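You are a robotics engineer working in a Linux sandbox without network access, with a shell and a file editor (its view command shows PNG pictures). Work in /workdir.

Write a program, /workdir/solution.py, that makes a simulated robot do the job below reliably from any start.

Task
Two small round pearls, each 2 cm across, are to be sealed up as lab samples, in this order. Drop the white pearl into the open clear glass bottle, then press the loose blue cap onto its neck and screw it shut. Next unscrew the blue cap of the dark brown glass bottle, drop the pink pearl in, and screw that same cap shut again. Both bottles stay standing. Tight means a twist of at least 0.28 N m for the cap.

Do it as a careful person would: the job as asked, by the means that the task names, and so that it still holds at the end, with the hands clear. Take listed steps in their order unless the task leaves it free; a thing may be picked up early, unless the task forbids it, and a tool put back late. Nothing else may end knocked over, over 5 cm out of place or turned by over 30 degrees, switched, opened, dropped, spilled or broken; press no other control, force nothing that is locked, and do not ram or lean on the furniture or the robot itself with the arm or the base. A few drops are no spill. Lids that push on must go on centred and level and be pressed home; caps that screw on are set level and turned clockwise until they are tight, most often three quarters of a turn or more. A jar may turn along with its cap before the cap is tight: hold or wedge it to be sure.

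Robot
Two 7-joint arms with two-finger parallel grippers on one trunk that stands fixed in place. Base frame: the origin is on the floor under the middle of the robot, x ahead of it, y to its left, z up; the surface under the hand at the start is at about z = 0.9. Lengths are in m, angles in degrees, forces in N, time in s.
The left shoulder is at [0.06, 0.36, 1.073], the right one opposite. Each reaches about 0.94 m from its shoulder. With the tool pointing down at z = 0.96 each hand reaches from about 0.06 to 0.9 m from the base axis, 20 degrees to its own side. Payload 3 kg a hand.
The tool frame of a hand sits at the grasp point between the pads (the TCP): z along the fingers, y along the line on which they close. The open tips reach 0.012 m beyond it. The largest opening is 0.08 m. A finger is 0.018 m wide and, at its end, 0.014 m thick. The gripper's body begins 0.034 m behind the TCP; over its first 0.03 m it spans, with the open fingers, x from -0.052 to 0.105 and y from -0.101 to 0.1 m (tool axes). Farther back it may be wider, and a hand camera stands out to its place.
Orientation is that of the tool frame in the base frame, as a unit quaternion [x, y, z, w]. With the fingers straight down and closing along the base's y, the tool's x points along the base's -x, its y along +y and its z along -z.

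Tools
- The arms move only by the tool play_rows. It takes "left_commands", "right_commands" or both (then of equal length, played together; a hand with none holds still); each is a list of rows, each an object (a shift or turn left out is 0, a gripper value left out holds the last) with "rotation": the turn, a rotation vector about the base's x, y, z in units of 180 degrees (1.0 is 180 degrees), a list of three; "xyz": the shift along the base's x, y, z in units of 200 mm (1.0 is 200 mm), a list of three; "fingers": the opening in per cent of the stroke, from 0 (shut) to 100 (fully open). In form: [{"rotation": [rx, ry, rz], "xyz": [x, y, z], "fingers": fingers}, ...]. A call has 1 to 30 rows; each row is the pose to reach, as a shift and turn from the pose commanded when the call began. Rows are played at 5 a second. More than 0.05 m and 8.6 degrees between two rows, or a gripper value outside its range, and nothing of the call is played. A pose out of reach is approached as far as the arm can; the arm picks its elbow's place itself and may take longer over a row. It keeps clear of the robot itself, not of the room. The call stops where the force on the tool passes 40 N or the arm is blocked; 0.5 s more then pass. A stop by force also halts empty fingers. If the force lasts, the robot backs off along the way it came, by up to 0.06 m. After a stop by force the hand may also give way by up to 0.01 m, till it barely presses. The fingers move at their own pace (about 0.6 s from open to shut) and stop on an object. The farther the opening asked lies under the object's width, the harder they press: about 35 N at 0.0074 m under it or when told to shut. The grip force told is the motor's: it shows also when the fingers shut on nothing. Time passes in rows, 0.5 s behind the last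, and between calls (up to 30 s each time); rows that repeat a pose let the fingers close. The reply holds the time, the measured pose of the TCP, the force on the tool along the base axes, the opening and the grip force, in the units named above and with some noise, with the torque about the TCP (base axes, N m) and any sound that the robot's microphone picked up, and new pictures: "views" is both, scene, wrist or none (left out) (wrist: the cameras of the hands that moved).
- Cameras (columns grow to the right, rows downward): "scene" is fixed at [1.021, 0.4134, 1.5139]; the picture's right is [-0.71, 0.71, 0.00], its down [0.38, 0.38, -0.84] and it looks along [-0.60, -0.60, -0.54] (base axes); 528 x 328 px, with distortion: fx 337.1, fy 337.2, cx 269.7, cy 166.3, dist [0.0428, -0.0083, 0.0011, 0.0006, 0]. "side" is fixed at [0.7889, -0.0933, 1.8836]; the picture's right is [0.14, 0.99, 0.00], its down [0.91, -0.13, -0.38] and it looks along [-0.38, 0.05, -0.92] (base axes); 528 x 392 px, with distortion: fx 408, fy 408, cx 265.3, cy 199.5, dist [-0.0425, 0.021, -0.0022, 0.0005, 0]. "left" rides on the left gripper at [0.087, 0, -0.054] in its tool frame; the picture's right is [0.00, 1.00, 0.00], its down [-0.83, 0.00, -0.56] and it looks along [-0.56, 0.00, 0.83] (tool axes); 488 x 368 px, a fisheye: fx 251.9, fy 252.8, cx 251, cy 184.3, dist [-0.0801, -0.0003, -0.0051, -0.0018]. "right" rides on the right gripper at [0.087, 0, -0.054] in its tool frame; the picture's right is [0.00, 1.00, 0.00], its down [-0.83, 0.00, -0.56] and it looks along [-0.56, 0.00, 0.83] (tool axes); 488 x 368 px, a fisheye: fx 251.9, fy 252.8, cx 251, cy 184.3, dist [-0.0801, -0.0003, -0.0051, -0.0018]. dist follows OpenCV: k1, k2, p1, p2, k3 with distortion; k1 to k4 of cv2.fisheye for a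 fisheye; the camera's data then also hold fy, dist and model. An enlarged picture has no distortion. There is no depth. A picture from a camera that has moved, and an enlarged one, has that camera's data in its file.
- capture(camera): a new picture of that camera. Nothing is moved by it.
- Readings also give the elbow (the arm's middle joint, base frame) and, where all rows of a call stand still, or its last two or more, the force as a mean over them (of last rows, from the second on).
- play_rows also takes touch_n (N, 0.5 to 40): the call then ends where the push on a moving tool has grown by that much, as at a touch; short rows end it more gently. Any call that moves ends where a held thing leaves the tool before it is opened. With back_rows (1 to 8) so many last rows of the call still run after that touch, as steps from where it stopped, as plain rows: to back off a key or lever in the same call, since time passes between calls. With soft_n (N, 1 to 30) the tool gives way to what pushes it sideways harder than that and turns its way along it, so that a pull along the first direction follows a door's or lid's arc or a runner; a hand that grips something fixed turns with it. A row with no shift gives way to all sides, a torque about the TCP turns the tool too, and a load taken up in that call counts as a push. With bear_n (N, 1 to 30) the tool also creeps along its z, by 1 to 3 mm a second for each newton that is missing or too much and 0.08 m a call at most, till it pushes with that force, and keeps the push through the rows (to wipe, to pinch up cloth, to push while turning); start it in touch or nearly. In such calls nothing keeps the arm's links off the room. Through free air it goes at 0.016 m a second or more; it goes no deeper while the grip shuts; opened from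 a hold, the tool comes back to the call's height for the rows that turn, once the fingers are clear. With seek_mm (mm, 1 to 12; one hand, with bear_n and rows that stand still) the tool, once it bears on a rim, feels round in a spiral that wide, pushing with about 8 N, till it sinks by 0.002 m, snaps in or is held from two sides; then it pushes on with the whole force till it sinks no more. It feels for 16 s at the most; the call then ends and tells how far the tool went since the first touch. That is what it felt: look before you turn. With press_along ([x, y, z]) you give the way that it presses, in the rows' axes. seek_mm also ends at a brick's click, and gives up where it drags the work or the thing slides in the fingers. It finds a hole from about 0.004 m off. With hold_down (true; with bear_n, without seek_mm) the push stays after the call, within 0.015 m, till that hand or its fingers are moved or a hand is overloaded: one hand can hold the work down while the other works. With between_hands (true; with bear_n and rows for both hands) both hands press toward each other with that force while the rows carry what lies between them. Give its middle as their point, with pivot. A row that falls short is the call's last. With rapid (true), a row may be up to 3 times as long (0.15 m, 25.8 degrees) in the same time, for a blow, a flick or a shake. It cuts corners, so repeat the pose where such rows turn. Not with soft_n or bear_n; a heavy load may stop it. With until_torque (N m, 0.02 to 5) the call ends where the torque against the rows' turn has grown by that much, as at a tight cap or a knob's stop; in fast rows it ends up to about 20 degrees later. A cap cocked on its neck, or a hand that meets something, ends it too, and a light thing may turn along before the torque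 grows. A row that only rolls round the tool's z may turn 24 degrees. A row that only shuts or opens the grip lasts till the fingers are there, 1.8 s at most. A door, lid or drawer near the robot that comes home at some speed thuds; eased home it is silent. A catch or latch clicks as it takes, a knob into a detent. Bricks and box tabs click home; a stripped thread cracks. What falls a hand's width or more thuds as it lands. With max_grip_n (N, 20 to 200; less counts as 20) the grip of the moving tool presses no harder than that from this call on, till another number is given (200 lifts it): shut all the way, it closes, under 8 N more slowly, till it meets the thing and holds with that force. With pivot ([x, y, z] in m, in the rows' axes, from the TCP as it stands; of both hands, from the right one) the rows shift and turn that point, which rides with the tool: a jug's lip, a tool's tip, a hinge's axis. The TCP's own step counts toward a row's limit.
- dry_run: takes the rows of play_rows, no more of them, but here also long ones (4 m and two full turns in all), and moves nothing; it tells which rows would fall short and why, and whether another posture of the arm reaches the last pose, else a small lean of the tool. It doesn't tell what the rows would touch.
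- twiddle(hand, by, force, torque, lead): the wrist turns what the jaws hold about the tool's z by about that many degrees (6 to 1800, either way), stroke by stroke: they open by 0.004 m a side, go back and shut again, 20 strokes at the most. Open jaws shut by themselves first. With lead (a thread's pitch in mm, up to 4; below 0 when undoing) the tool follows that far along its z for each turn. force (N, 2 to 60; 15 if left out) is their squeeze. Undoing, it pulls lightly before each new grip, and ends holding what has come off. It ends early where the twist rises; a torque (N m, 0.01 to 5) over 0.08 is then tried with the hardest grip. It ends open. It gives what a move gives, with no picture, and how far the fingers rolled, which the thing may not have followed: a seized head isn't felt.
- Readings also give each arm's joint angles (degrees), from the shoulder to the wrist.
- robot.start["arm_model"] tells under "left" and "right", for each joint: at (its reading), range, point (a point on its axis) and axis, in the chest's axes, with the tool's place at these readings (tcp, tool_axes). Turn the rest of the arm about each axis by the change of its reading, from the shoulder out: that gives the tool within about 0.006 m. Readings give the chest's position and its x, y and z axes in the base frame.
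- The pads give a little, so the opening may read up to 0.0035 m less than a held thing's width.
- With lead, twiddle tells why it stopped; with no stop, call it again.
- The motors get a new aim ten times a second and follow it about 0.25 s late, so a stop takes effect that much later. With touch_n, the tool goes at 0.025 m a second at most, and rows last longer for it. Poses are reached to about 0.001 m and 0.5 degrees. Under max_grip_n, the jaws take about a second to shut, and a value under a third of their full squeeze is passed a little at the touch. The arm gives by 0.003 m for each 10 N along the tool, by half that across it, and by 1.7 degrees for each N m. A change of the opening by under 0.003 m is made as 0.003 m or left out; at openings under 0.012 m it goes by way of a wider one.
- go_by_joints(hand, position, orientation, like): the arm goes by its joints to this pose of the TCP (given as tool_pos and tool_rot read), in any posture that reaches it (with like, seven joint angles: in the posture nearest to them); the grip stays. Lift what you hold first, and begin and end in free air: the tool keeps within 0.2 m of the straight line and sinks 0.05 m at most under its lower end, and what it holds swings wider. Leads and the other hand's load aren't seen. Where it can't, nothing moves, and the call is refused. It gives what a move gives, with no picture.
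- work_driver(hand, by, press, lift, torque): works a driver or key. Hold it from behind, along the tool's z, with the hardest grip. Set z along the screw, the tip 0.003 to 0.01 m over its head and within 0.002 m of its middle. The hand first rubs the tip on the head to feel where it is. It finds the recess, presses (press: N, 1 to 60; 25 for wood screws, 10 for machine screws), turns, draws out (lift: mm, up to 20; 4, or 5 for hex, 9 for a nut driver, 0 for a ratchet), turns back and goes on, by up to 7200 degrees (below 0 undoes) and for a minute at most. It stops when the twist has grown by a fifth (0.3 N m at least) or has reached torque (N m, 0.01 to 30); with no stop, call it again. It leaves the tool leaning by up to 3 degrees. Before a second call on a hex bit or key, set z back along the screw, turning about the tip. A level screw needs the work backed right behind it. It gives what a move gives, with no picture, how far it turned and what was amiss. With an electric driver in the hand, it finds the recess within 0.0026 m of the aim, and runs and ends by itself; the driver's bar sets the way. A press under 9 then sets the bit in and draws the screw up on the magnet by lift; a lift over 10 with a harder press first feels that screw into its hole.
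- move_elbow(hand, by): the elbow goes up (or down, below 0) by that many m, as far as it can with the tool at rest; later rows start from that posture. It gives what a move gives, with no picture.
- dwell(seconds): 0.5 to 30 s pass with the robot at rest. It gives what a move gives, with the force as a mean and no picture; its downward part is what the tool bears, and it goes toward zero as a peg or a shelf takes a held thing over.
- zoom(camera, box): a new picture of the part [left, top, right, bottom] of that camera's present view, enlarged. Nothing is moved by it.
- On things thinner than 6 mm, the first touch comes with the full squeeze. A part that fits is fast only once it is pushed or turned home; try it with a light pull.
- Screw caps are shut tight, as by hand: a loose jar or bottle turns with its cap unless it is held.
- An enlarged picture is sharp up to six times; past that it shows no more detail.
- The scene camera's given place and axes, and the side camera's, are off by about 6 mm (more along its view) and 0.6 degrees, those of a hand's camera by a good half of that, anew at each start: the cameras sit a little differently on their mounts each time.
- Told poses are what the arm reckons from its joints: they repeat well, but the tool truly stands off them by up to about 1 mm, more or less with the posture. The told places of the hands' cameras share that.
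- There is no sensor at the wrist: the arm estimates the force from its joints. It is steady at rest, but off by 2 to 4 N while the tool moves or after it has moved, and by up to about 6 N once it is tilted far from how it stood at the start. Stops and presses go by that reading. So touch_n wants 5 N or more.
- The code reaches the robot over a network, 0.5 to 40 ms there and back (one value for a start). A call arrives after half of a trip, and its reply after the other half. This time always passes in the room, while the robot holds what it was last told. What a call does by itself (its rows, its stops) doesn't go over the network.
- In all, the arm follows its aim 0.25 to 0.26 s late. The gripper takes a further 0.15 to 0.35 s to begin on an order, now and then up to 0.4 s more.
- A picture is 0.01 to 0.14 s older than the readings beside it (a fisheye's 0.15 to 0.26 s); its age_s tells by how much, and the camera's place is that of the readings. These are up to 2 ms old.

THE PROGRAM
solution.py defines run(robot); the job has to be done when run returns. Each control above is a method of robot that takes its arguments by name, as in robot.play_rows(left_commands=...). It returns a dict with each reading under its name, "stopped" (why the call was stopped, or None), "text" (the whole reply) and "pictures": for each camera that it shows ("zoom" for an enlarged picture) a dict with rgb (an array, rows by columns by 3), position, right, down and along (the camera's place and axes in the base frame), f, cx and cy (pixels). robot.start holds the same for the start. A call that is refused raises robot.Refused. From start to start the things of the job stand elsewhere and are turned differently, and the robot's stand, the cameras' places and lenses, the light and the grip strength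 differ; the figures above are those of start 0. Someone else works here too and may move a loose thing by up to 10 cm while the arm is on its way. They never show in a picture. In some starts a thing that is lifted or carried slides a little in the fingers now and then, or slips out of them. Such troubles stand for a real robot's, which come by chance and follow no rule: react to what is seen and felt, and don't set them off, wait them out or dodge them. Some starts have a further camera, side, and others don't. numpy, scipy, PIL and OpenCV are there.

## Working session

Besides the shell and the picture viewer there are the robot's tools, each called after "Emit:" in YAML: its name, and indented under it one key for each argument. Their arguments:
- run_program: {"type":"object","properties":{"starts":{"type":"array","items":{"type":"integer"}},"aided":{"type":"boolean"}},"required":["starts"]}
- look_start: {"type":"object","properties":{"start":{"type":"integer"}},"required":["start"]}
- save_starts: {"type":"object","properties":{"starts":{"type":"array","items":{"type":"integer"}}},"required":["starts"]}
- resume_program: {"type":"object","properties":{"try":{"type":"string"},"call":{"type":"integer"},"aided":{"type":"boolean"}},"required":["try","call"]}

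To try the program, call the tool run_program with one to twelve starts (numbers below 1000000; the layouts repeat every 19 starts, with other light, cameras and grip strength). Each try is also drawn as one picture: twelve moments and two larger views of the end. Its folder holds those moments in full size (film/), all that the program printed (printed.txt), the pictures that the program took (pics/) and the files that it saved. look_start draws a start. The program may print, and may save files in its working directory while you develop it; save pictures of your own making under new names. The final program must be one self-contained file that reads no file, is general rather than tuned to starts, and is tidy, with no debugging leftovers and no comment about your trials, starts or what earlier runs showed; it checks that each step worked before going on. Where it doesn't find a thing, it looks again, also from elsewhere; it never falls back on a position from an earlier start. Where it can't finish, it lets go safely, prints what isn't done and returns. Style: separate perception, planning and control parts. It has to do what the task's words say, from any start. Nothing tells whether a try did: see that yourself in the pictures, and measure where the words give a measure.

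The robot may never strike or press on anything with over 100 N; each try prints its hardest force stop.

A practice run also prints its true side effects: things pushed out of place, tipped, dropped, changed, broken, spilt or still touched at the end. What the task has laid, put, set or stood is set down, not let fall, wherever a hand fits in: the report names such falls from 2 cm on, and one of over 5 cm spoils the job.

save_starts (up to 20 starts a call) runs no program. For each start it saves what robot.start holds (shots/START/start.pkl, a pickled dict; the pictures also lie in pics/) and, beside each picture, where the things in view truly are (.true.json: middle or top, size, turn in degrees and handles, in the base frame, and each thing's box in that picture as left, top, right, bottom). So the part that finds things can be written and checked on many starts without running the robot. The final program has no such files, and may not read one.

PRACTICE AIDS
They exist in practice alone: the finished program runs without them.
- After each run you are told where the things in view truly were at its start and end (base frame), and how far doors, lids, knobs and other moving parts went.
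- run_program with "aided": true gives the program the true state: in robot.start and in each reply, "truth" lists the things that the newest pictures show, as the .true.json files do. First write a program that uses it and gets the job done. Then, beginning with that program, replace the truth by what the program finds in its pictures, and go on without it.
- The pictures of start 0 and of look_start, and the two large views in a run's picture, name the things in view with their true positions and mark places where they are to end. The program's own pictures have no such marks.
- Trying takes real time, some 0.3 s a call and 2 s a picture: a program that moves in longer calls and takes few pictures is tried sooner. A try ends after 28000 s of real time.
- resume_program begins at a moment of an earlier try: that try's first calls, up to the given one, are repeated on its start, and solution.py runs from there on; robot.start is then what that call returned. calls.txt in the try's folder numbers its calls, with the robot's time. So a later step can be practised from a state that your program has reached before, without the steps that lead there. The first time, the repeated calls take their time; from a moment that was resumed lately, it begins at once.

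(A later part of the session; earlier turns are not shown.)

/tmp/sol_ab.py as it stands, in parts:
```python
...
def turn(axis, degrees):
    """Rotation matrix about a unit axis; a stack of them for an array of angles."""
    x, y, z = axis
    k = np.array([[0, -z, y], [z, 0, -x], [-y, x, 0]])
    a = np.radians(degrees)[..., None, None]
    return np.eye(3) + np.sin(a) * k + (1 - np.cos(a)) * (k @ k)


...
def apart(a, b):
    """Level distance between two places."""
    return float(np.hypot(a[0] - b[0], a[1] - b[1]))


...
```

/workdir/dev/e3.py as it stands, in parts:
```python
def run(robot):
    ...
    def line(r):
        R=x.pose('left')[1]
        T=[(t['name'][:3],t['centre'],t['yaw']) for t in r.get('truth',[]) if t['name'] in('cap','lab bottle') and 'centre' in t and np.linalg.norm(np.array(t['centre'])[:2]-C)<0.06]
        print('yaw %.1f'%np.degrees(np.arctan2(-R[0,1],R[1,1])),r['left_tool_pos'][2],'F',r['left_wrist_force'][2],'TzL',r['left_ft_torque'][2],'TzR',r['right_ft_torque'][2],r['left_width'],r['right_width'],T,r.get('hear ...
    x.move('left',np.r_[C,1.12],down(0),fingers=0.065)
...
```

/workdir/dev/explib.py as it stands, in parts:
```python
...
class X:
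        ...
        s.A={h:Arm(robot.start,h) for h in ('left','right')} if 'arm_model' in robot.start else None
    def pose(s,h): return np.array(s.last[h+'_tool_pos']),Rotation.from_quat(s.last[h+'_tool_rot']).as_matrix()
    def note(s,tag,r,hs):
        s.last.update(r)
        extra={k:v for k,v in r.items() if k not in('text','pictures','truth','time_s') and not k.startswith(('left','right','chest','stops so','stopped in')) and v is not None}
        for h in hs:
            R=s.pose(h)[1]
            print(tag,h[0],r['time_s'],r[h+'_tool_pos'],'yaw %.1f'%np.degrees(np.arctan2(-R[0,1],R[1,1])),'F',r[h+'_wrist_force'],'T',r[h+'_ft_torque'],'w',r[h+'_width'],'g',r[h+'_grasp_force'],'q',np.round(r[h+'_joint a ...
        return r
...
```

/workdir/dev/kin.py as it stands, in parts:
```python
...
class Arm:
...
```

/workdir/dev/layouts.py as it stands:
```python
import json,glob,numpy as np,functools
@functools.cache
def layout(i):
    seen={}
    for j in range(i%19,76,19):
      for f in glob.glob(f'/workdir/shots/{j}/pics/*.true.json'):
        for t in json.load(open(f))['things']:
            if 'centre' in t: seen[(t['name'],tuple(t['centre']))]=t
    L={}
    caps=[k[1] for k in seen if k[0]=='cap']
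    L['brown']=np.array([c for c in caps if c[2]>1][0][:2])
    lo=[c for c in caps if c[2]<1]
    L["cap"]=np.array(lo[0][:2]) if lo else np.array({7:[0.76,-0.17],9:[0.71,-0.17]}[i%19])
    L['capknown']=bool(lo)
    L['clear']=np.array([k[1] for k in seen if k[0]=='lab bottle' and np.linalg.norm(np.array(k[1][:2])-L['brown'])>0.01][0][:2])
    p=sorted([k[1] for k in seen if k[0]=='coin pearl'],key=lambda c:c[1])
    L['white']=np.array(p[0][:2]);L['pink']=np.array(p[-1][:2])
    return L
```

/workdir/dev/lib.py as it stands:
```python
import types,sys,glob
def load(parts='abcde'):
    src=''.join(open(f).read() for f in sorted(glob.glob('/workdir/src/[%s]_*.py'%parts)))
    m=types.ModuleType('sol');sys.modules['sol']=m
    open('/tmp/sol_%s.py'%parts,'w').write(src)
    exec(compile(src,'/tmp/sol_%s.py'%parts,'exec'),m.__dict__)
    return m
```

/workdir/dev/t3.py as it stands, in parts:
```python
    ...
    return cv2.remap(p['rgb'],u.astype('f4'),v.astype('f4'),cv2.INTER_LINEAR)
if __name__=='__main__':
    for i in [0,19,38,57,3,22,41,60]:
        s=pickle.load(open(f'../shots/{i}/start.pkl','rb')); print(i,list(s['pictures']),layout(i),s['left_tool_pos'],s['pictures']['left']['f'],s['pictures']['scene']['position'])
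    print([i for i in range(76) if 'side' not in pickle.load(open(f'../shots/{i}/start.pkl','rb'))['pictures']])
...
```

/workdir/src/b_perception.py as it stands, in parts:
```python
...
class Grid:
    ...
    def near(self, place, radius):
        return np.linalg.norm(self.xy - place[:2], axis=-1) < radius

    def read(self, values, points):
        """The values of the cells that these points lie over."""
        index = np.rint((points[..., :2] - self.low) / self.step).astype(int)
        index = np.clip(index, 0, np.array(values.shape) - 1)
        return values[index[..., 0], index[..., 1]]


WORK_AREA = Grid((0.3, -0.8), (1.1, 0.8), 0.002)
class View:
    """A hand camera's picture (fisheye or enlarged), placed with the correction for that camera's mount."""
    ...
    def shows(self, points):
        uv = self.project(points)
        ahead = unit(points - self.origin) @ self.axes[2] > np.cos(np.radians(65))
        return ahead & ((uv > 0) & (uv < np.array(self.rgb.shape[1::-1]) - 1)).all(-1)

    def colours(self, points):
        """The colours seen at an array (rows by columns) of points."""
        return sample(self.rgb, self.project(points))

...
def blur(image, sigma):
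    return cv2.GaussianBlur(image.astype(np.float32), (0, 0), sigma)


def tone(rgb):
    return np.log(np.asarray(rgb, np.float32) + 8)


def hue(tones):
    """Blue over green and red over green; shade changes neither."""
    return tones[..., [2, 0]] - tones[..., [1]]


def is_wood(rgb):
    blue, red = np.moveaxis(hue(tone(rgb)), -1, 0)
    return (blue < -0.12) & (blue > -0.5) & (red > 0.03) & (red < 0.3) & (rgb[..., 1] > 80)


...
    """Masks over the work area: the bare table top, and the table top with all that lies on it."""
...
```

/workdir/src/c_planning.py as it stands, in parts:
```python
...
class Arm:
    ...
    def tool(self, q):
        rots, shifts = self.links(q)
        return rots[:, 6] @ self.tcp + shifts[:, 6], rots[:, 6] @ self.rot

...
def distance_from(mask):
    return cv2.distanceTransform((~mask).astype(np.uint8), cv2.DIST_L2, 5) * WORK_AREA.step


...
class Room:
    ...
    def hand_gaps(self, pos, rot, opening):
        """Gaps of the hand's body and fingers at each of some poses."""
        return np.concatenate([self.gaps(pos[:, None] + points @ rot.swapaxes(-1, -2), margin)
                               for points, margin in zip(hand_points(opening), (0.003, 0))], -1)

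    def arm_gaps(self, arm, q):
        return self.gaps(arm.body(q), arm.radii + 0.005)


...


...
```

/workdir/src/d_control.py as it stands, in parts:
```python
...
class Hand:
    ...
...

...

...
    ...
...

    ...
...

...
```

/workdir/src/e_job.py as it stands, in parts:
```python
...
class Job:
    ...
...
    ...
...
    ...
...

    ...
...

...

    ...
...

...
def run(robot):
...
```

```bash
    smooth = np.abs(np.diff(chain, axis=1)).max((1, 2)) < 25
    strain = np.abs(chain[:, 0] - arm.rest) @ [1, 1, 1, 0.3, 0.6, 0.3, 0.2] / 100
    costs = np.where(smooth & (slack > 4), strain + 3 * np.maximum(1 - slack / 25, 0) ** 2, np.inf)
    best = np.argsort(costs)[:120:2]
    gaps = room.arm_gaps(arm, chain[best].reshape(-1, 7)).reshape(len(best), len(path), -1).min(1)
    costs = costs[best] + crowding(gaps)
    if np.isinf(costs.min()):
        return None
    return replace(way, cost=way.cost + hand_cost + costs.min(), postures=chain[best[costs.argmin()]])


def ranked(ways, room, enough=None):
    """The ways that can be gone, cheapest first. With `enough`, dearer ones are skipped once so many are found."""
    found = []
    for way in sorted(ways, key=lambda w: w.cost):
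        if enough and len(found) >= enough and way.cost > found[-1].cost:
            break
        way = rated(way, room)
        if way is not None:
            found.append(way)
    return sorted(found, key=lambda w: w.cost)


def from_above(arm, rot, stops, opening, cost=0.0, swing=0.0, height=OVER_BOTTLES):
    """Ways down through these stops: from straight above them, and from nearer to the shoulder."""
    top = at_height(stops[0], height)
    inward = unit((arm.shoulder - top) * (1, 1, 0))
    return [Way(arm, rot, np.array([top + pull * inward, *stops]), opening, cost + 20 * pull, swing)
            for pull in (0, 0.04)]


def fingers_over(point, azimuth, tilt, lift):
    """The pose that has the middle of the pads' lowest corner region on a point, and the tips `lift` under it."""
    rot = pointing(azimuth, tilt)
    lean = np.radians(tilt)
    across = -0.011 * np.sin(lean)
    lowest = 0.012 * np.cos(lean) + 0.009 * abs(np.sin(lean))
    along = (lowest - lift + across * np.sin(lean)) / np.cos(lean)
    return point - rot @ (across, 0, along), rot


def pearl_ways(arm, centre, opening):
    """Ways that bring the pads' ends to a pearl's middle, upright or, to reach farther, leaning."""
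    ways = []
    for azimuth, tilt in product(range(0, 360, 15), (0, -15, 15, -30, 30)):
        pos, rot = fingers_over(centre, azimuth, tilt, 0.004)
        above = [pos + 0.06 * UP] if pos[2] < OVER_BOTTLES - 0.1 else [pos + 0.025 * UP]
        ways += from_above(arm, rot, above + [pos], opening, cost=abs(tilt) / 12)
    return ways


def cap_ways(arm, place):
    """Ways that take a cap from the table, or put it there."""
    pos = at_height(place, LOOSE_CAP.height + 0.005)
    return [way for azimuth in range(0, 360, 15)
            for way in from_above(arm, pointing(azimuth), [pos + 0.06 * UP, pos], 0.066)]


def calibration_ways(arm, place):
    """Ways to look at a bottle's top from two heights with the hand turned far either way."""
    stops = [at_height(place, BOTTLE_TOP + z) for z in (0.09, 0.04)]
    return [way for azimuth in range(0, 360, 30) for swing, cost in ((90, 0), (60, 1))
            for way in from_above(arm, pointing(azimuth), stops, FULLY_OPEN, cost, swing, BOTTLE_TOP + 0.1)]


def hold_ways(arm, place):
    """Ways that lower a level hand behind a bottle and then take it round the body."""
    ways = []
    for azimuth, (back, cost) in product(range(-135, 136, 5), ((0.035, 0), (0.015, 1))):
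        rot = pointing(azimuth, 86)
        ahead = unit(rot[:, 2] * (1, 1, 0))
        pos = at_height(place, HOLD_HEIGHT) - 0.004 * ahead
        behind = pos - back * ahead
        stops = [at_height(behind, BOTTLE_TOP + 0.11), at_height(behind, BOTTLE_TOP + 0.03), behind, pos]
        ways.append(Way(arm, rot, np.array(stops), FULLY_OPEN, cost))
    return ways


def twist_ways(arm, place, hold_rot):
    """Ways down onto a held bottle's cap, with the camera away from the holding hand."""
    azimuth = np.degrees(np.arctan2(hold_rot[1, 2], hold_rot[0, 2])) + 180
    stops = [at_height(place, TWIST_HEIGHT + z) for z in (0.03, 0)]
    return from_above(arm, pointing(azimuth), stops, 0.06, swing=HALF_STROKE)


def route(arm, room, start, goal, opening):
    """Postures that take the arm from start to goal by its joints, clear of the room. None if none is found."""
    def raised(q, degrees):
        return q - np.array([0, degrees, 0, 0, 0, 0, 0])

    def clearance(q):
        gaps = np.c_[room.hand_gaps(*arm.tool(q), opening), room.arm_gaps(arm, q)].min(1)
        return np.where(arm.slack(q) > 0, gaps, -1)

    needed = min(0.03, clearance(np.array([start, goal])).min() - 0.003)
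    detours = [[]]
    for degrees in (8, 16, 30):
        detours += [[raised((start + goal) / 2, degrees)], [raised(start, degrees), raised(goal, degrees)]]
    detours += [[arm.rest], [raised(start, 20), arm.rest, raised(goal, 20)]]
    for detour in detours:
        legs = list(zip([start] + detour, detour + [goal]))
        if all(clearance(spaced(a, b, 4)).min() > needed for a, b in legs):
            return [a + (b - a) * t for a, b in legs for t in spaced(0, 1, 60 / max(60, np.abs(b - a)[:6].max()))[1:]]
    return None


def free_spots(from_obstacles, near):
    """Places with bare table round them, the roomiest and nearest to `near` first."""
    xy, room = WORK_AREA.xy[::10, ::10].reshape(-1, 2), from_obstacles[::10, ::10].ravel()
    cost = np.linalg.norm(xy - near[:2], axis=1) - 3 * np.minimum(room, 0.1)
    return [xy[k] for k in np.argsort(cost) if room[k] > 0.05]
E
cat > d_control.py <<'E'


# ------------------------------------------------------------------------------------------------- control

GENTLE_GRIP, FULL_GRIP = 22, 200


class Hand:
    """One arm's gripper and camera."""

    def __init__(self, robot, side, readings):
        self.robot, self.side, self.readings = robot, side, readings
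        self.arm = Arm(robot.start, side)
        self.mount = np.zeros(6)
        self.load = None  # the loose thing that it carries
        self.way_out = []  # places that lead back to free air, the last one first
        self._lens = robot.start["pictures"][side]
        self._lens_pose = self.pos, self.rot

    def _reading(self, name):
        return np.array(self.readings[f"{self.side}_{name}"], float)

    pos = property(lambda self: self._reading("tool_pos"))
    rot = property(lambda self: Rotation.from_quat(self._reading("tool_rot")).as_matrix())
    joints = property(lambda self: self._reading("joint angles"))
    width = property(lambda self: float(self._reading("width")))
    torque = property(lambda self: self._reading("ft_torque") @ UP)

    def _call(self, control, may_stop=False, **arguments):
        """Make a call and keep its readings. Tells whether it was stopped, which is a mishap unless expected."""
        try:
            reply = control(**arguments)
        except self.robot.Refused as refusal:
            raise Mishap(f"the {self.side} arm refused a move: {refusal}") from refusal
        self.readings.update(reply)
        if self.load is not None and self.width < self.load.width - 0.006:
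            lost, self.load = self.load, None
            raise Mishap(f"the {lost.name} slipped out of the {self.side} hand")
        if reply["stopped"] and not may_stop:
            raise Mishap(f"the {self.side} hand was stopped: {reply['stopped']}")
        return bool(reply["stopped"])

    def _play(self, rows, **options):
        return self._call(self.robot.play_rows, **{f"{self.side}_commands": rows}, **options)

    def step(self, shift=(0, 0, 0), spin=(0, 0, 0), pace=(0.03, 8), **options):
        """Shift, and turn by a rotation vector, at most at this pace (m and degrees) a row."""
        shift, spin = np.array(shift, float), np.array(spin, float)
        count = int(np.clip(np.ceil(max(np.linalg.norm(shift) / pace[0], np.linalg.norm(spin) / pace[1])), 1, 30))
        return self._play([{"xyz": (shift * k / count / 0.2).tolist(), "rotation": (spin * k / count / 180).tolist()}
                           for k in range(1, count + 1)], **options)

    def move(self, pos, rot=None, **options):
        spin = np.zeros(3) if rot is None else Rotation.from_matrix(rot @ self.rot.T).as_rotvec(degrees=True)
        return self.step(pos - self.pos, spin, **options)

    def settle(self, pos, rot=None, within=0.0005):
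        """Correct the small error that a move leaves."""
        for _ in range(4):
            if np.linalg.norm(pos - self.pos) < within:
                return
            self.move(pos, rot)
        if np.linalg.norm(pos - self.pos) > within + 0.002:
            raise Mishap(f"the {self.side} hand did not reach its place")

    def advance(self, pos, rot, guarded=False):
        """Go on along an approach and keep the way back. A guarded move is slow and stops at a touch."""
        self.way_out.append(self.pos)
        self.move(pos, rot, **({"pace": (0.005, 4), "touch_n": 10} if guarded else {}))
        self.settle(pos, rot, within=0.0015)

    def back_out(self):
        while self.way_out:
            self.move(self.way_out[-1], pace=(0.02, 8))
            self.way_out.pop()

    def travel(self, postures):
        for q in postures:
            pos, rot = self.arm.tool(q)
            self._call(self.robot.go_by_joints, hand=self.side, position=pos[0].tolist(),
                       orientation=Rotation.from_matrix(rot[0]).as_quat().tolist(), like=q.tolist())

    def open(self, width):
        self.load = None
        if abs(self.width - width) > 0.002:
            self._play([{"fingers": 100 * width / FULLY_OPEN}] * 2)

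    def grip(self, width, force):
        """Shut the fingers, which must meet something of this width."""
        self._play([{"fingers": 0}] * 3, max_grip_n=force)
        if not -0.0045 < self.width - width < 0.003:
            raise Mishap(f"the {self.side} hand shut to {self.width:.4f} m, not on a thing {width:.4f} m wide")

    def press(self, force, **options):
        """Creep along the fingers until they push with this force."""
        self._play([{"xyz": [0, 0, 0]}] * 12, may_stop=True, bear_n=force, **options)

    def pause(self):
        self._call(self.robot.dwell, seconds=0.5)

    def wide_view(self):
        self.pause()
        return View(self.robot.capture(camera=self.side)["pictures"][self.side], self.mount)

    def close_view(self, point, radius):
        """An enlarged view of the ball round a point."""
        self.pause()
        pos, rot = self._lens_pose
        moved = self.rot @ rot.T
        lens = {**self._lens, **{axis: moved @ self._lens[axis] for axis in ("right", "down", "along")},
                "position": self.pos + moved @ (self._lens["position"] - pos)}
        view = View(lens, self.mount)
        size = np.array(view.rgb.shape[1::-1])
        half = np.clip(np.arcsin(min(radius / np.linalg.norm(point - view.origin), 1)) * lens["f"], 40, 150)
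        middle = np.clip(view.project(point), half, size - half)
        box = np.r_[middle - half, middle + half].astype(int).tolist()
        return View(self.robot.zoom(camera=self.side, box=box)["pictures"]["zoom"], self.mount)
E
cat > e_job.py <<'E'


# ------------------------------------------------------------------------------------------------- the job

ATTEMPTS = 6
TIGHT_TWIST = 0.45  # as the arms read it, which leaves their error above the 0.28 N m asked for


@dataclass(eq=False)
class Thing:
    name: str
    look: Look
    width: float
    place: np.ndarray = None  # where it was last seen on the table
    on_table: bool = True
    dark_glass: bool = None  # bottles only

    @property
    def is_bottle(self):
        return self.dark_glass is not None

    @property
    def centre(self):
        return at_height(self.place, self.look.height)

    def columns(self):
        if self.is_bottle:
            return [(self.place, BOTTLE_RADIUS, BOTTLE_SHOULDER + 0.005), (self.place, CAP_RADIUS, BOTTLE_TOP + 0.011)]
        return [(self.place, self.width / 2, 2 * self.look.height - TABLE)]


class Job:
    def __init__(self, robot):
        readings = dict(robot.start)
        self.hands = [Hand(robot, side, readings) for side in SIDES]
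        self.clear = Thing("clear bottle", OPEN_BOTTLE, 2 * BOTTLE_RADIUS, dark_glass=False)
        self.brown = Thing("brown bottle", CAPPED_BOTTLE, 2 * BOTTLE_RADIUS, dark_glass=True)
        self.white = Thing("white pearl", WHITE_PEARL, 2 * PEARL_RADIUS)
        self.pink = Thing("pink pearl", PINK_PEARL, 2 * PEARL_RADIUS)
        self.loose_cap = Thing("loose cap", LOOSE_CAP, 2 * CAP_RADIUS)
        self.brown_cap = Thing("brown bottle's cap", LOOSE_CAP, 2 * CAP_RADIUS, on_table=False)
        self.things = [self.clear, self.brown, self.loose_cap, self.brown_cap, self.white, self.pink]
        self.holder, self.held = None, None
        self.from_clutter = self.from_edge = distance_from(np.zeros(WORK_AREA.xy.shape[:2], bool))
        self.bare = np.zeros(WORK_AREA.xy.shape[:2], bool)

    def run(self):
        steps = [("find the things and check the hand cameras", self.prepare),
                 ("drop the white pearl into the clear bottle", lambda: self.drop(self.white, self.clear)),
                 ("screw the loose cap onto the clear bottle", lambda: self.close(self.clear, self.loose_cap)),
                 ("unscrew the brown bottle's cap", lambda: self.uncap(self.brown, self.brown_cap)),
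                 ("drop the pink pearl into the brown bottle", lambda: self.drop(self.pink, self.brown)),
                 ("screw the brown bottle shut again", lambda: self.close(self.brown, self.brown_cap))]
        for k, (what, step) in enumerate(steps):
            if not self.attempt(what, step):
                print("Not done: " + "; ".join(what for what, _ in steps[k:]) + ".")
                return
        print("Both pearls are sealed in their bottles.")

    def attempt(self, what, step):
        for k in range(ATTEMPTS):
            try:
                if k:
                    self.survey()
                step()
                self.let_go()
                return True
            except Mishap as mishap:
                print(f"Trying to {what}: {mishap}.")
                self.let_go()
        return False

    def let_go(self):
        """Put down what is carried, release what is held and park both arms."""
        for hand in sorted(self.hands, key=lambda h: h is self.holder):
            for _ in range(3):
                try:
                    self.withdraw(hand)
                    break
                except Mishap as mishap:
                    print(f"While letting go: {mishap}.")

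    def withdraw(self, hand):
        if hand.load is not None:
            hand.back_out()
            self.put_down(hand)
        if hand is self.holder:
            hand.open(FULLY_OPEN)
            self.holder = self.held = None
        elif hand.way_out:
            hand.open(min(max(hand.width + 0.012, 0.04), FULLY_OPEN))
        hand.back_out()
        hand.open(FULLY_OPEN)
        self.travel(hand, hand.arm.rest)

    # Keeping track of the things

    def lying_about(self):
        return [thing for thing in self.things if thing.on_table and thing.place is not None]

    def survey(self, wanted=()):
        """Look over the table again; for wanted things that don't show, from other places as well."""
        views = {hand.wide_view(): hand for hand in self.hands if hand is not self.holder}
        missing = [thing for thing in self.things
                   if thing.on_table and thing is not self.held and not self.spot(thing, views)]
        self.chart(views)
        for hand, posture in self.viewpoints():
            if not any(thing in missing for thing in wanted):
                return
            self.travel(hand, posture)
            views = {hand.wide_view(): hand}
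            missing = [thing for thing in missing if not self.spot(thing, views)]
            self.travel(hand, hand.arm.rest)
        for thing in wanted:
            if thing in missing:
                raise Mishap(f"the {thing.name} is nowhere to be seen")

    def viewpoints(self):
        for (ahead, inward, azimuth), hand in product(((0.5, 0.25, 0), (0.62, 0.1, 70), (0.62, 0.1, -70)), self.hands):
            pos = hand.arm.shoulder + (ahead, -inward * np.sign(hand.arm.shoulder[1]), 0.17)
            way = Way(hand.arm, pointing(azimuth), np.array([pos + 0.01 * UP, pos]), FULLY_OPEN)
            if hand is not self.holder and hand.load is None and (way := rated(way, self.room(hand))):
                yield hand, way.postures[0]

    def spot(self, thing, views):
        """Check the likely places of a thing in enlarged views, and note where it is. Tells whether it was found."""
        looks = [thing.look] + [look for look in (OPEN_BOTTLE, CAPPED_BOTTLE) if thing.is_bottle and look is not thing.look]
        for look in looks:
            for place, clearest in likely_places(views, look):
                for view in clearest:
                    if thing.is_bottle and is_dark_glass(view, place) != thing.dark_glass:
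                        continue
                    found = self.sight(views[view], look, place, 0.02)
                    if found is not None:
                        thing.look, thing.place = look, found
                        return True
        return False

    def sight(self, hand, look, expected, within):
        """The place of a thing near the expected one, from an enlarged view of this hand; None if it isn't there."""
        expected = at_height(expected, look.height)
        view = hand.close_view(expected, within + look.size + 0.005)
        centre = measure(view, look, expected, within)
        return None if centre is None else view.on_level(centre, look.height)[:2]

    def chart(self, views):
        """Map what else lies on the table. What was seen bare before counts as bare where arms now hide it."""
        bare, top = map_table(views, self.bare)
        for thing in self.lying_about():
            bare |= WORK_AREA.near(thing.place, thing.width / 2 + 0.015)
        self.bare = bare
        self.from_clutter, self.from_edge = distance_from(top & ~bare), distance_from(~top)

    def room(self, hand, but=None, other_posture=None):
        other = self.partner(hand)
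        columns = [column for thing in self.lying_about() if thing is not but for column in thing.columns()]
        return Room(self.from_clutter, columns, other.arm, other.joints if other_posture is None else other_posture)

    def partner(self, hand):
        return self.hands[1 - self.hands.index(hand)]

    # Getting there

    def travel(self, hand, posture):
        if np.abs(hand.joints - posture).max() < 3:
            return
        postures = route(hand.arm, self.room(hand), hand.joints, posture, FULLY_OPEN)
        if postures is None:
            raise Mishap(f"no free path was found for the {hand.side} arm")
        hand.travel(postures)

    def best_way(self, hand, ways, thing):
        found = ranked(ways, self.room(hand, but=thing), enough=6)
        return found[0] if found else None

    def approach(self, hand, thing, plan):
        """Take a hand to the last stop but one of a planned way, looking at the thing from each stop.

        If the thing isn't where it was, it is sought and the way planned anew. Gives the way, moved onto the thing.
        """
        for _ in range(3):
            way, planned = plan(), thing.place
            if way is None:
                raise Mishap(f"the {hand.side} hand has no free way to the {thing.name}")
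            if hand.load is None:
                hand.open(way.opening)
            self.travel(hand, way.postures[0])
            for k, stop in enumerate(way.stops[:2]):
                if k:
                    hand.advance(stop + at_height(thing.place - planned, 0), way.rot)
                if hand.load is not None and k:
                    continue
                seen = self.sight(hand, thing.look, thing.place, 0.02)
                if seen is not None:
                    thing.place = seen
                if seen is None or apart(seen, planned) > 0.008:
                    break
            else:
                return replace(way, stops=way.stops + at_height(thing.place - planned, 0))
            hand.back_out()
            if seen is None:
                self.survey([thing])
        raise Mishap(f"the {thing.name} is not where it was seen")

    # The steps

    def prepare(self):
        self.survey([thing for thing in self.things if thing.on_table])
        for hand in self.hands:
            self.travel(hand, hand.arm.rest)
        for hand in self.hands:
            if not hand.mount.any():
                self.calibrate(hand)
        self.survey()

    def calibrate(self, hand):
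        """Find how the hand's camera sits on its mount, by looking at the nearer bottle's top from several poses."""
        bottle = min((self.clear, self.brown), key=lambda b: apart(b.place, hand.arm.shoulder))
        way = self.approach(hand, bottle, lambda: self.best_way(hand, calibration_ways(hand.arm, bottle.place), None))
        sightings = []
        for stop, side in ((1, -1), (2, -1), (2, 1), (1, 1)):
            hand.move(way.stops[stop], turn(UP, side * way.swing) @ way.rot)
            view = hand.close_view(bottle.centre, bottle.look.size + 0.015)
            sightings.append((view, measure(view, bottle.look, bottle.centre, 0.02)))
        self.withdraw(hand)
        sightings = [(view, centre) for view, centre in sightings if centre is not None]
        mount = calibrate(sightings, bottle.look.height) if len(sightings) > 2 else None
        if mount is None:
            raise Mishap(f"the {hand.side} camera's views of the {bottle.name} disagree")
        hand.mount = mount

    def pick(self, hand, thing):
        is_cap = thing.look is LOOSE_CAP

        def plan():
            ways = cap_ways(hand.arm, thing.place) if is_cap else pearl_ways(hand.arm, thing.centre, 0.04)
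            return self.best_way(hand, ways, thing)

        way = self.approach(hand, thing, plan)
        hand.advance(way.stops[-1], way.rot, guarded=True)
        hand.settle(way.stops[-1], way.rot, within=0.0008)
        hand.grip(thing.width, FULL_GRIP if is_cap else GENTLE_GRIP)
        hand.load = thing
        thing.place = None
        hand.back_out()

    def put_down(self, hand):
        """Set the hand's load on a free spot nearby."""
        thing = hand.load
        room = np.minimum(self.from_clutter, self.from_edge)
        for other in self.lying_about():
            room = np.minimum(room, np.linalg.norm(WORK_AREA.xy - other.place, axis=-1) - other.width / 2 - 0.03)
        for spot in free_spots(room, hand.pos)[:60]:
            centre = at_height(spot, thing.look.height)
            ways = cap_ways(hand.arm, spot) if thing.look is LOOSE_CAP else pearl_ways(hand.arm, centre, 0.04)
            way = self.best_way(hand, ways, None)
            if way is not None:
                break
        else:
            raise Mishap(f"no free spot was found for the {thing.name}")
        self.travel(hand, way.postures[0])
        hand.advance(way.stops[1], way.rot)
        pos, rot = self.pose_for_cap(hand, centre, way.rot) if thing.look is LOOSE_CAP else (way.stops[-1], way.rot)
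        hand.advance(pos + 0.004 * UP, rot, guarded=True)
        hand.move(pos - 0.001 * UP, rot, pace=(0.001, 4), touch_n=7, may_stop=True)
        hand.open(way.opening)
        thing.place = spot
        hand.back_out()

    def pose_for_cap(self, hand, centre, rot):
        """The pose near orientation `rot` that has the carried cap level at `centre`, however it sits in the fingers."""
        expected = hand.pos + 0.005 * hand.rot[:, 2]
        view = hand.close_view(expected, LOOSE_CAP.size + 0.012)
        fit = fit_outline(view, LOOSE_CAP, expected, hand.rot, hinge=hand.rot[:, 1])
        if fit is None:
            raise Mishap("the cap is not seen properly between the fingers")
        offset, lean = (fit[0] - hand.pos) @ hand.rot, hand.rot.T @ fit[1]
        rot = rot @ lean.T
        return centre - rot @ offset, rot

    def drop(self, pearl, bottle):
        if not pearl.on_table:
            return
        if pearl.place is None:
            self.survey([pearl])
        over_mouth = lambda hand: pearl_ways(hand.arm, at_height(bottle.place, BOTTLE_TOP + 0.009), 0.03)
        hand = min(self.hands, key=lambda h: max(apart(t.place, h.arm.shoulder) for t in (pearl, bottle)))
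        self.pick(hand, pearl)
        way = self.approach(hand, bottle, lambda: self.best_way(hand, over_mouth(hand), bottle))
        hand.advance(way.stops[-1], way.rot, guarded=True)
        hand.open(way.opening)
        self.withdraw(hand)
        self.survey()
        if pearl.place is not None and apart(pearl.place, bottle.place) > BOTTLE_RADIUS:
            raise Mishap(f"the {pearl.name} fell beside the {bottle.name}")
        pearl.on_table = False

    def hold(self, bottle, cap=None):
        """Hold a bottle so that the other hand, which is returned, can work its cap and fetch `cap`."""
        worker = min(self.hands, key=lambda h: max(apart(t.place, h.arm.shoulder) for t in (bottle, cap) if t))
        holder = self.partner(worker)

        def plan():
            choices = []
            for way in ranked(hold_ways(holder.arm, bottle.place), self.room(holder, but=bottle)):
                beside = way.postures[-1]
                work = [ranked(twist_ways(worker.arm, bottle.place, way.rot), self.room(worker, bottle, beside), 1)]
                if cap and work[0]:
                    work.append(ranked(cap_ways(worker.arm, cap.place), self.room(worker, cap, beside), 3))
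                if all(work):
                    choices.append(replace(way, cost=way.cost + sum(ways[0].cost for ways in work)))
                if len(choices) == 4:
                    break
            return min(choices, key=lambda w: w.cost, default=None)

        way = self.approach(holder, bottle, plan)
        self.holder = holder
        for stop in way.stops[2:]:
            holder.advance(stop, way.rot, guarded=True)
        holder.settle(way.stops[-1], way.rot, within=0.0008)
        holder.grip(bottle.width, FULL_GRIP)
        self.held = bottle
        return worker

    def reach_top(self, hand, bottle):
        return self.approach(hand, bottle, lambda: self.best_way(
            hand, twist_ways(hand.arm, bottle.place, self.holder.rot), bottle))

    def stroke(self, hand, way, direction, **options):
        """Take a new grip on the cap and turn it one stroke: direction 1 undoes it, -1 does it up.

        Gives the twist that is left at the end, as the mean of what the two hands feel.
        """
        hand.open(way.opening)
        start = turn(UP, -direction * HALF_STROKE) @ way.rot
        hand.move(way.stops[-1], start)
        hand.settle(way.stops[-1], start)
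        idle = self.holder.torque - hand.torque
        hand.grip(2 * CAP_RADIUS, FULL_GRIP)
        angle = 2 * HALF_STROKE * direction
        hand.step(THREAD_PITCH * angle / 360 * UP, angle * UP, **options)
        hand.pause()
        if abs(self.holder.width - 2 * BOTTLE_RADIUS) > 0.005:
            raise Mishap("the bottle has shifted in the holding hand")
        return direction * (self.holder.torque - hand.torque - idle) / 2

    def close(self, bottle, cap):
        if bottle.look is OPEN_BOTTLE and cap.place is None:
            self.survey([cap])
        cap.on_table = bottle.look is OPEN_BOTTLE
        hand = self.hold(bottle, cap if cap.on_table else None)
        if cap.on_table:
            self.pick(hand, cap)
        way = self.reach_top(hand, bottle)
        if cap.on_table:
            self.seat(hand, way, bottle)
            cap.on_table, bottle.look = False, CAPPED_BOTTLE
        else:
            hand.advance(way.stops[-1], way.rot, guarded=True)
        turning = {"pace": (0.01, 3), "until_torque": 0.6, "may_stop": True}
        self.stroke(hand, way, -1, bear_n=10, **turning)
        for _ in range(14):
            if self.stroke(hand, way, -1, **turning) > TIGHT_TWIST:
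                return
        raise Mishap("the cap does not get tight")

    def seat(self, hand, way, bottle):
        """Press the carried cap onto the bottle's neck."""
        on_rim = BOTTLE_TOP + CAP_HEIGHT / 2
        pos, rot = self.pose_for_cap(hand, at_height(bottle.place, on_rim), way.rot)
        hand.advance(pos + 0.003 * UP, rot)
        hand.settle(pos + 0.003 * UP, rot, within=0.0003)
        for options in ({}, {"seek_mm": 5}):
            hand.press(12, **options)
            if pos[2] - hand.pos[2] > 0.011:
                hand.open(way.opening)
                return
        raise Mishap("the cap does not go down over the neck")

    def uncap(self, bottle, cap):
        if bottle.look is OPEN_BOTTLE:
            cap.on_table = True
            return
        hand = self.hold(bottle)
        way = self.reach_top(hand, bottle)
        hand.advance(way.stops[-1], way.rot, guarded=True)
        for strokes in (8, 3, 3):
            for _ in range(strokes):
                self.stroke(hand, way, 1, pace=(0.01, 6))
            if not hand.step(0.022 * UP, pace=(0.002, 8), touch_n=9, may_stop=True):
                break
            hand.move(way.stops[-1])
        else:
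            raise Mishap("the cap does not come off")
        hand.load, cap.on_table, bottle.look = cap, True, OPEN_BOTTLE
        hand.back_out()
        if self.sight(hand, OPEN_BOTTLE, bottle.place, 0.02) is None:
            raise Mishap(f"the {bottle.name} does not look open")
        self.put_down(hand)


def run(robot):
    Job(robot).run()
E
python3 - <<'E'
s=open('b_perception.py').read()
s=s.replace('''def map_table(views):
    """Masks over the work area: the bare table top, and the table top with all that lies on it."""
    points = WORK_AREA.points(TABLE)
    bare = np.zeros(points.shape[:2], bool)
''','''def map_table(views, known_bare):
    """Masks over the work area: the bare table top, and the table top with all that lies on it."""
    points = WORK_AREA.points(TABLE)
    bare = known_bare.copy()
''')
open('b_perception.py','w').write(s)
E
cat > /workdir/dev/p3.py <<'E'
import pickle,time,numpy as np,cv2,sys
sys.path.insert(0,'..')
from mont import mont
from lib import load
from layouts import layout
S=load('ab')
ims=[]
for i in [1,6,7,17,26,42,56,64]:
    s=pickle.load(open(f'../shots/{i}/start.pkl','rb'));L=layout(i)
    V=[S.View(s['pictures'][c],np.zeros(6)) for c in S.SIDES]
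    bare,top=S.map_table(V,np.zeros(S.WORK_AREA.xy.shape[:2],bool))
    im=V[0].colours(S.WORK_AREA.points(0.9))[...,::-1].astype(np.uint8).copy()
    im[top&~bare]=im[top&~bare]*0.4+np.array([0,0,150])
    im[~top]//=3
    ims.append(im)
cv2.imwrite('../view/a.png',mont(ims,2))
E
cd /workdir/dev; python3 p3.py
```

```text
(no output)
```

View /workdir/view/a.png

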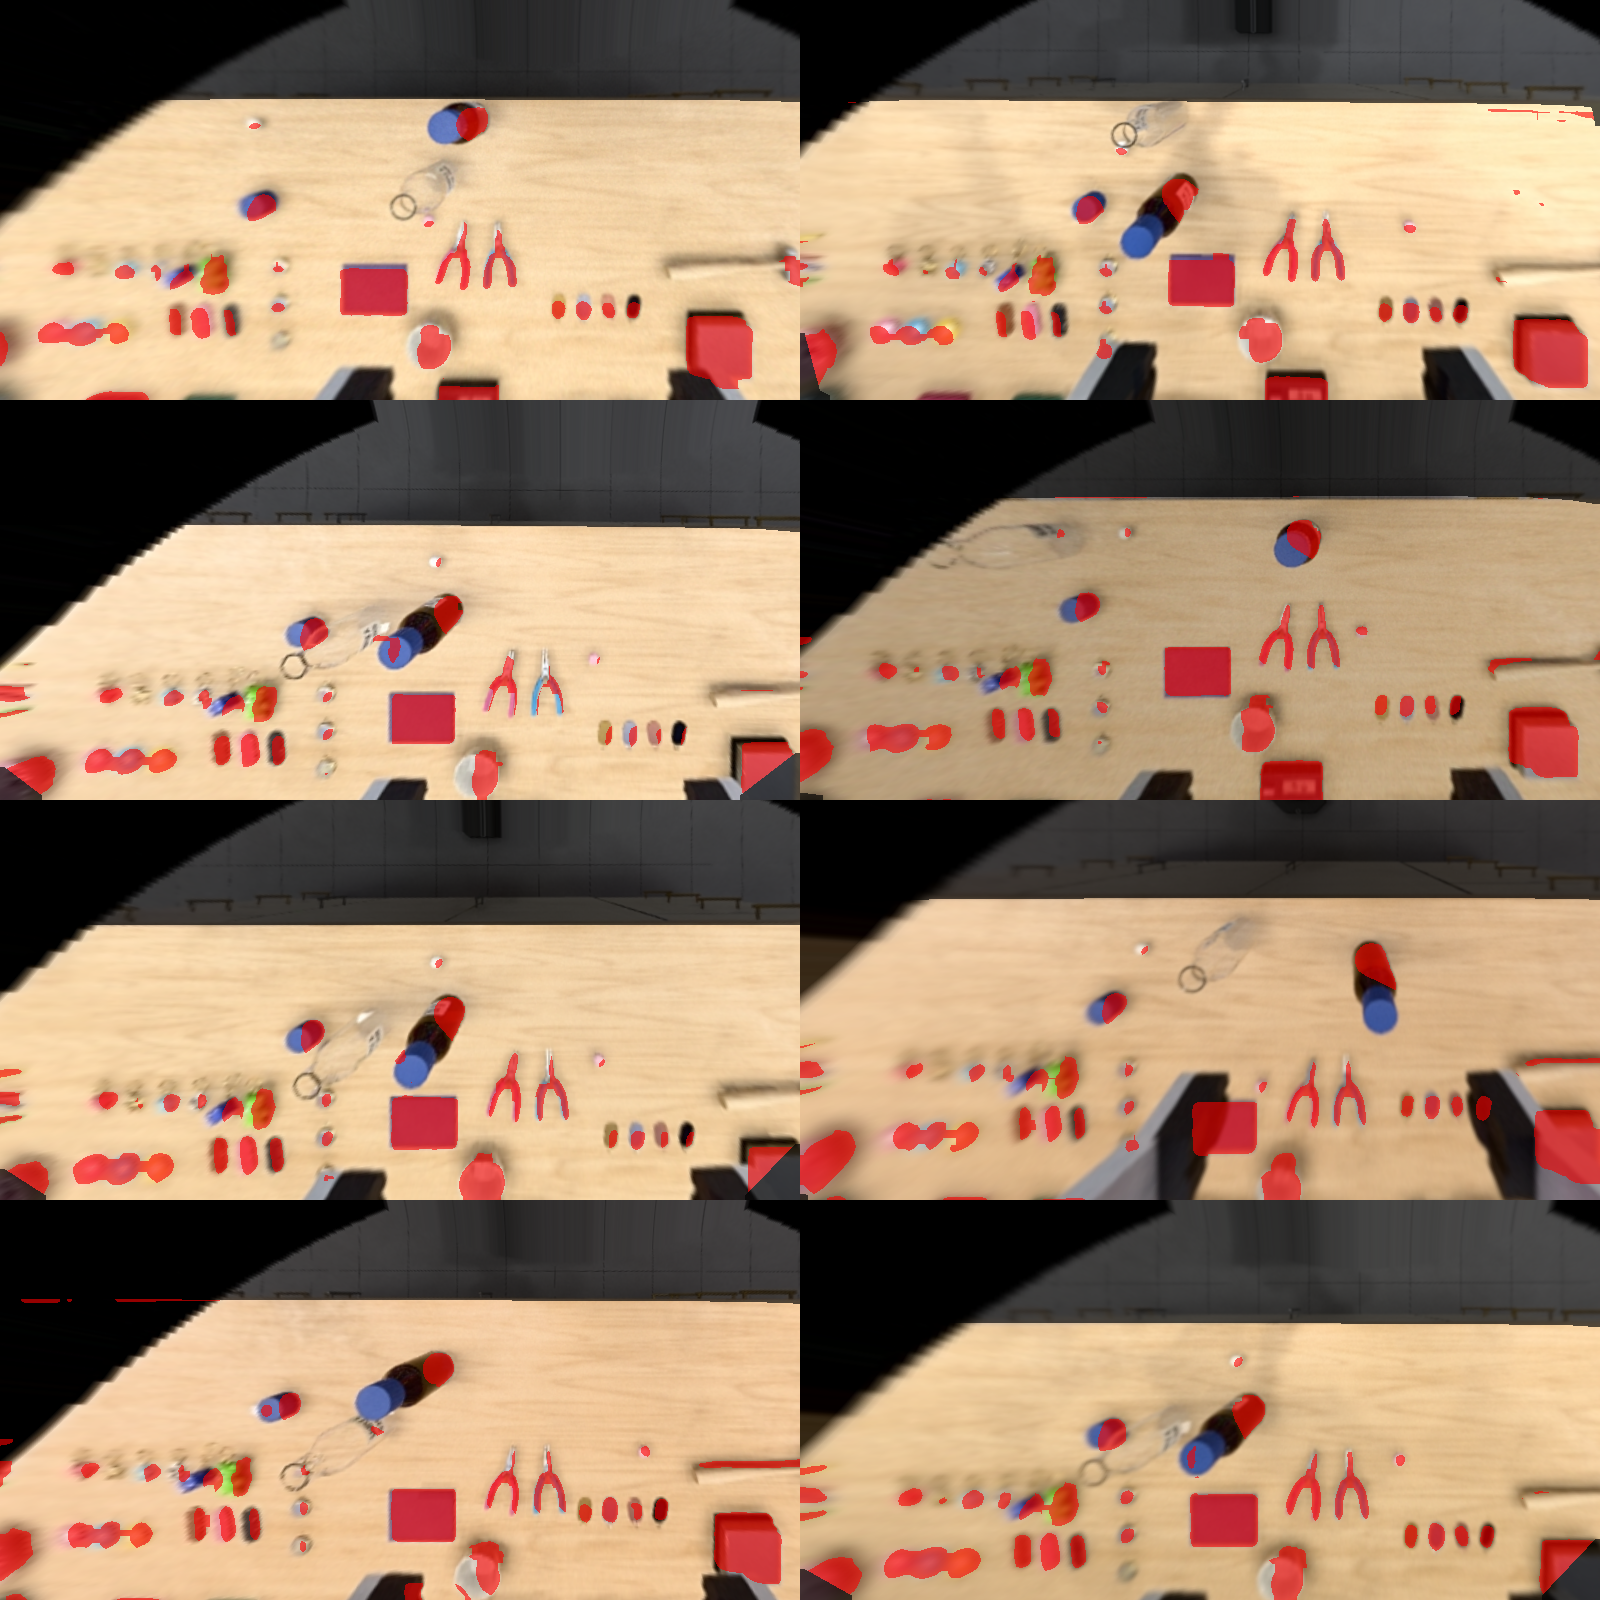

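```bash
cd /workdir/src; python3 - <<'E'
s=open('b_perception.py').read()
a=s.index('def map_table')
s=s[:a]+'''def map_table(views):
    """Masks over the work area: the bare table top, and the table top with all that lies on it."""
    points = WORK_AREA.points(TABLE)
    bare = np.zeros(points.shape[:2], bool)
    for view in views:
        flat = blur(view.colours(points), 1.0)
        wooden = view.shows(points) & is_wood(flat)
        if wooden.any():
            change = tone(flat) - np.median(tone(flat[wooden]), 0)
            spotty = np.abs(tone(flat) - tone(cv2.medianBlur(flat.astype(np.uint8), 21))).max(-1) > 0.09
            bare |= wooden & ~spotty & (np.linalg.norm(hue(change), axis=-1) < 0.12) & (change[..., 1] > -0.45)
    bare = cv2.morphologyEx(bare.astype(np.uint8), cv2.MORPH_OPEN, np.ones((7, 7), np.uint8))
    top = np.zeros_like(bare)
    regions = cv2.findContours(bare, cv2.RETR_EXTERNAL, cv2.CHAIN_APPROX_SIMPLE)[0]
    if regions:
        cv2.fillConvexPoly(top, cv2.convexHull(max(regions, key=cv2.contourArea)), 1)
    return bare > 0, cv2.erode(top, np.ones((13, 13), np.uint8)) > 0
'''
open('b_perception.py','w').write(s)
s=open('e_job.py').read()
a=s.index('    def chart(');b=s.index('    def room(')
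s=s[:a]+'''    def chart(self, views):
        """Map the table's edge and whatever else lies on it."""
        bare, top = map_table(views)
        for thing in self.lying_about():
            bare |= WORK_AREA.near(thing.place, thing.width / 2 + 0.015)
        self.from_clutter, self.from_edge = distance_from(top & ~bare), distance_from(~top)

'''+s[b:]
s=s.replace('''        self.bare = np.zeros(WORK_AREA.xy.shape[:2], bool)
''','')
s=s.replace('''        self.chart(views)
''','''        if all(hand.is_at(hand.arm.rest) for hand in self.hands):
            self.chart(views)
''')
s=s.replace("        if np.abs(hand.joints - posture).max() < 3:","        if hand.is_at(posture):")
open('e_job.py','w').write(s)
s=open('d_control.py').read()
s=s.replace('''    def _call(self''','''    def is_at(self, posture):
        pos, rot = self.arm.tool(posture)
        return (np.linalg.norm(self.pos - pos) < 0.005 and np.abs(self.rot - rot).max() < 0.03
                and np.abs(self.joints - posture).max() < 20)

    def _call(self''',1)
open('d_control.py','w').write(s)
E
cd ../dev; sed -i 's/S.map_table(V,.*/S.map_table(V)/' p3.py; python3 p3.py
cat > fake.py <<'E'
import pickle,time,numpy as np,sys
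from scipy.spatial.transform import Rotation
from lib import load
from layouts import layout
S=load()
class Robot:
    class Refused(Exception): pass
    def __init__(s,i):
        s.start=pickle.load(open(f'/workdir/shots/{i}/start.pkl','rb'))
        s.A={h:S.Arm(s.start,h) for h in S.SIDES}; s.q={h:s.A[h].at.copy() for h in S.SIDES}; s.w={h:0.08 for h in S.SIDES}; s.calls=0
    def reply(s):
        s.calls+=1
        r={'stopped':None}
        for h in S.SIDES:
            p,R=s.A[h].tool(s.q[h])
            r.update({h+'_tool_pos':p[0],h+'_tool_rot':Rotation.from_matrix(R[0]).as_quat(),h+'_joint angles':s.q[h],h+'_width':s.w[h],h+'_ft_torque':[0,0,0]})
        return r
    def dwell(s,seconds): return s.reply()
    def go_by_joints(s,hand,position,orientation,like): s.q[hand]=np.array(like); return s.reply()
    def play_rows(s,left_commands=None,right_commands=None,**kw):
        h='left' if left_commands else 'right'; A=s.A[h]
        p,R=A.tool(s.q[h]);p,R=p[0],R[0]
        for row in left_commands or right_commands:
            if row.get('fingers'): s.w[h]=row['fingers']*0.0008
            P=p+0.2*np.array(row.get('xyz',[0,0,0]));RR=Rotation.from_rotvec(np.pi*np.array(row.get('rotation',[0,0,0]))).as_matrix()@R
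            for it in range(6):
                Q=s.q[h]+np.vstack([np.zeros(7),np.eye(7)*0.01]);a,b=A.tool(Q)
                J=np.c_[(a[1:]-a[0]),Rotation.from_matrix(b[1:]@b[0].T).as_rotvec()].T/0.01
                e=np.r_[P-a[0],Rotation.from_matrix(RR@b[0].T).as_rotvec()]
                if np.abs(e).max()<1e-5: break
                s.q[h]=np.clip(s.q[h]+np.clip(np.linalg.pinv(J)@e,-15,15),A.low,A.high)
        return s.reply()
VERB=True
class Job(S.Job):
    def __init__(s,robot,L):
        super().__init__(robot); s.L=L; s.r=robot; s.notes=[]
        s.true={s.clear:L['clear'],s.brown:L['brown'],s.white:L['white'],s.pink:L['pink'],s.loose_cap:L['cap']}
        for h in s.hands:
            def grip(width,force,h=h): robot.w[h.side]=width; h.pause()
            h.grip=grip
            h.press=lambda f,h=h,**k:h.step((0,0,-0.018))
        for t,p in s.true.items(): t.place=p
        L0=layout(L['i'])
        bare,top=S.map_table([S.View(robot.start['pictures'][c],np.zeros(6)) for c in S.SIDES])
        for n,w in (('clear',.07),('brown',.07),('white',.02),('pink',.02),('cap',.047)): bare|=S.WORK_AREA.near(L0[n],w/2+0.02)
        s.from_clutter,s.from_edge=S.distance_from(top&~bare),S.distance_from(~top)
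    def survey(s,wanted=()): pass
    def sight(s,hand,look,expected,within): return np.array(expected[:2])
    def pose_for_cap(s,hand,centre,rot): return centre+0.005*S.UP,rot
    def calibrate(s,hand):
        b=min((s.clear,s.brown),key=lambda b:S.apart(b.place,hand.arm.shoulder))
        s.approach(hand,b,lambda:s.best_way(hand,S.calibration_ways(hand.arm,b.place),None)); s.withdraw(hand)
    def stroke(s,hand,way,direction,**k):
        for sg in(1,-1): hand.move(way.stops[-1],S.turn(S.UP,sg*35)@way.rot); hand.settle(way.stops[-1])
        s.r.w[hand.side]=0.047
        return 1
    def approach(s,hand,thing,plan):
        t=time.time();w=super().approach(hand,thing,plan)
        z=w.rot[:,2];az=np.degrees(np.arctan2(-w.rot[0,1],w.rot[1,1]));tilt=np.degrees(np.arccos(np.clip(-z[2],-1,1)))
        g=s.room(hand,thing);hg=g.hand_gaps(w.stops[-2:],w.rot,w.opening).min(0);ag=g.arm_gaps(hand.arm,w.postures).min(0)
        s.notes.append('%s:%s az%d t%d c%.1f'%(hand.side[0],thing.name[:5],az,tilt,w.cost)+(' h%.0f a%.0f/%.0f/%.0f'%(1000*min(hg[1],hg[5]),*(1000*ag[:3])) if tilt>80 else '')+(' (%.0fs)'%(time.time()-t) if time.time()-t>3 else ''))
        return w
if __name__=='__main__':
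    S.ATTEMPTS=1
    for i in map(int,sys.argv[1:]):
        r=Robot(i);L=dict(layout(i),i=i);j=Job(r,L);t=time.time();print('==',i,end=' ');j.run();print('  ',' | '.join(j.notes[2:]),'calls',r.calls,'t %.0f'%(time.time()-t))
E
python3 fake.py 0 1 2
```

```text
== 0 Trying to screw the loose cap onto the clear bottle: the left hand has no free way to the clear bottle.
Not done: screw the loose cap onto the clear bottle; unscrew the brown bottle's cap; drop the pink pearl into the brown bottle; screw the brown bottle shut again.
   r:white az59 t0 c2.4 (5s) | r:clear az29 t0 c0.8 (3s) calls 26 t 11
== 1 Trying to screw the loose cap onto the clear bottle: the left hand has no free way to the clear bottle.
Not done: screw the loose cap onto the clear bottle; unscrew the brown bottle's cap; drop the pink pearl into the brown bottle; screw the brown bottle shut again.
   r:white az14 t0 c2.1 (5s) | r:clear az45 t0 c1.3 calls 28 t 10
== 2 Trying to screw the loose cap onto the clear bottle: the left hand has no free way to the clear bottle.
Not done: screw the loose cap onto the clear bottle; unscrew the brown bottle's cap; drop the pink pearl into the brown bottle; screw the brown bottle shut again.
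   r:white az14 t0 c2.4 (6s) | r:clear az14 t0 c1.1 calls 27 t 10
```

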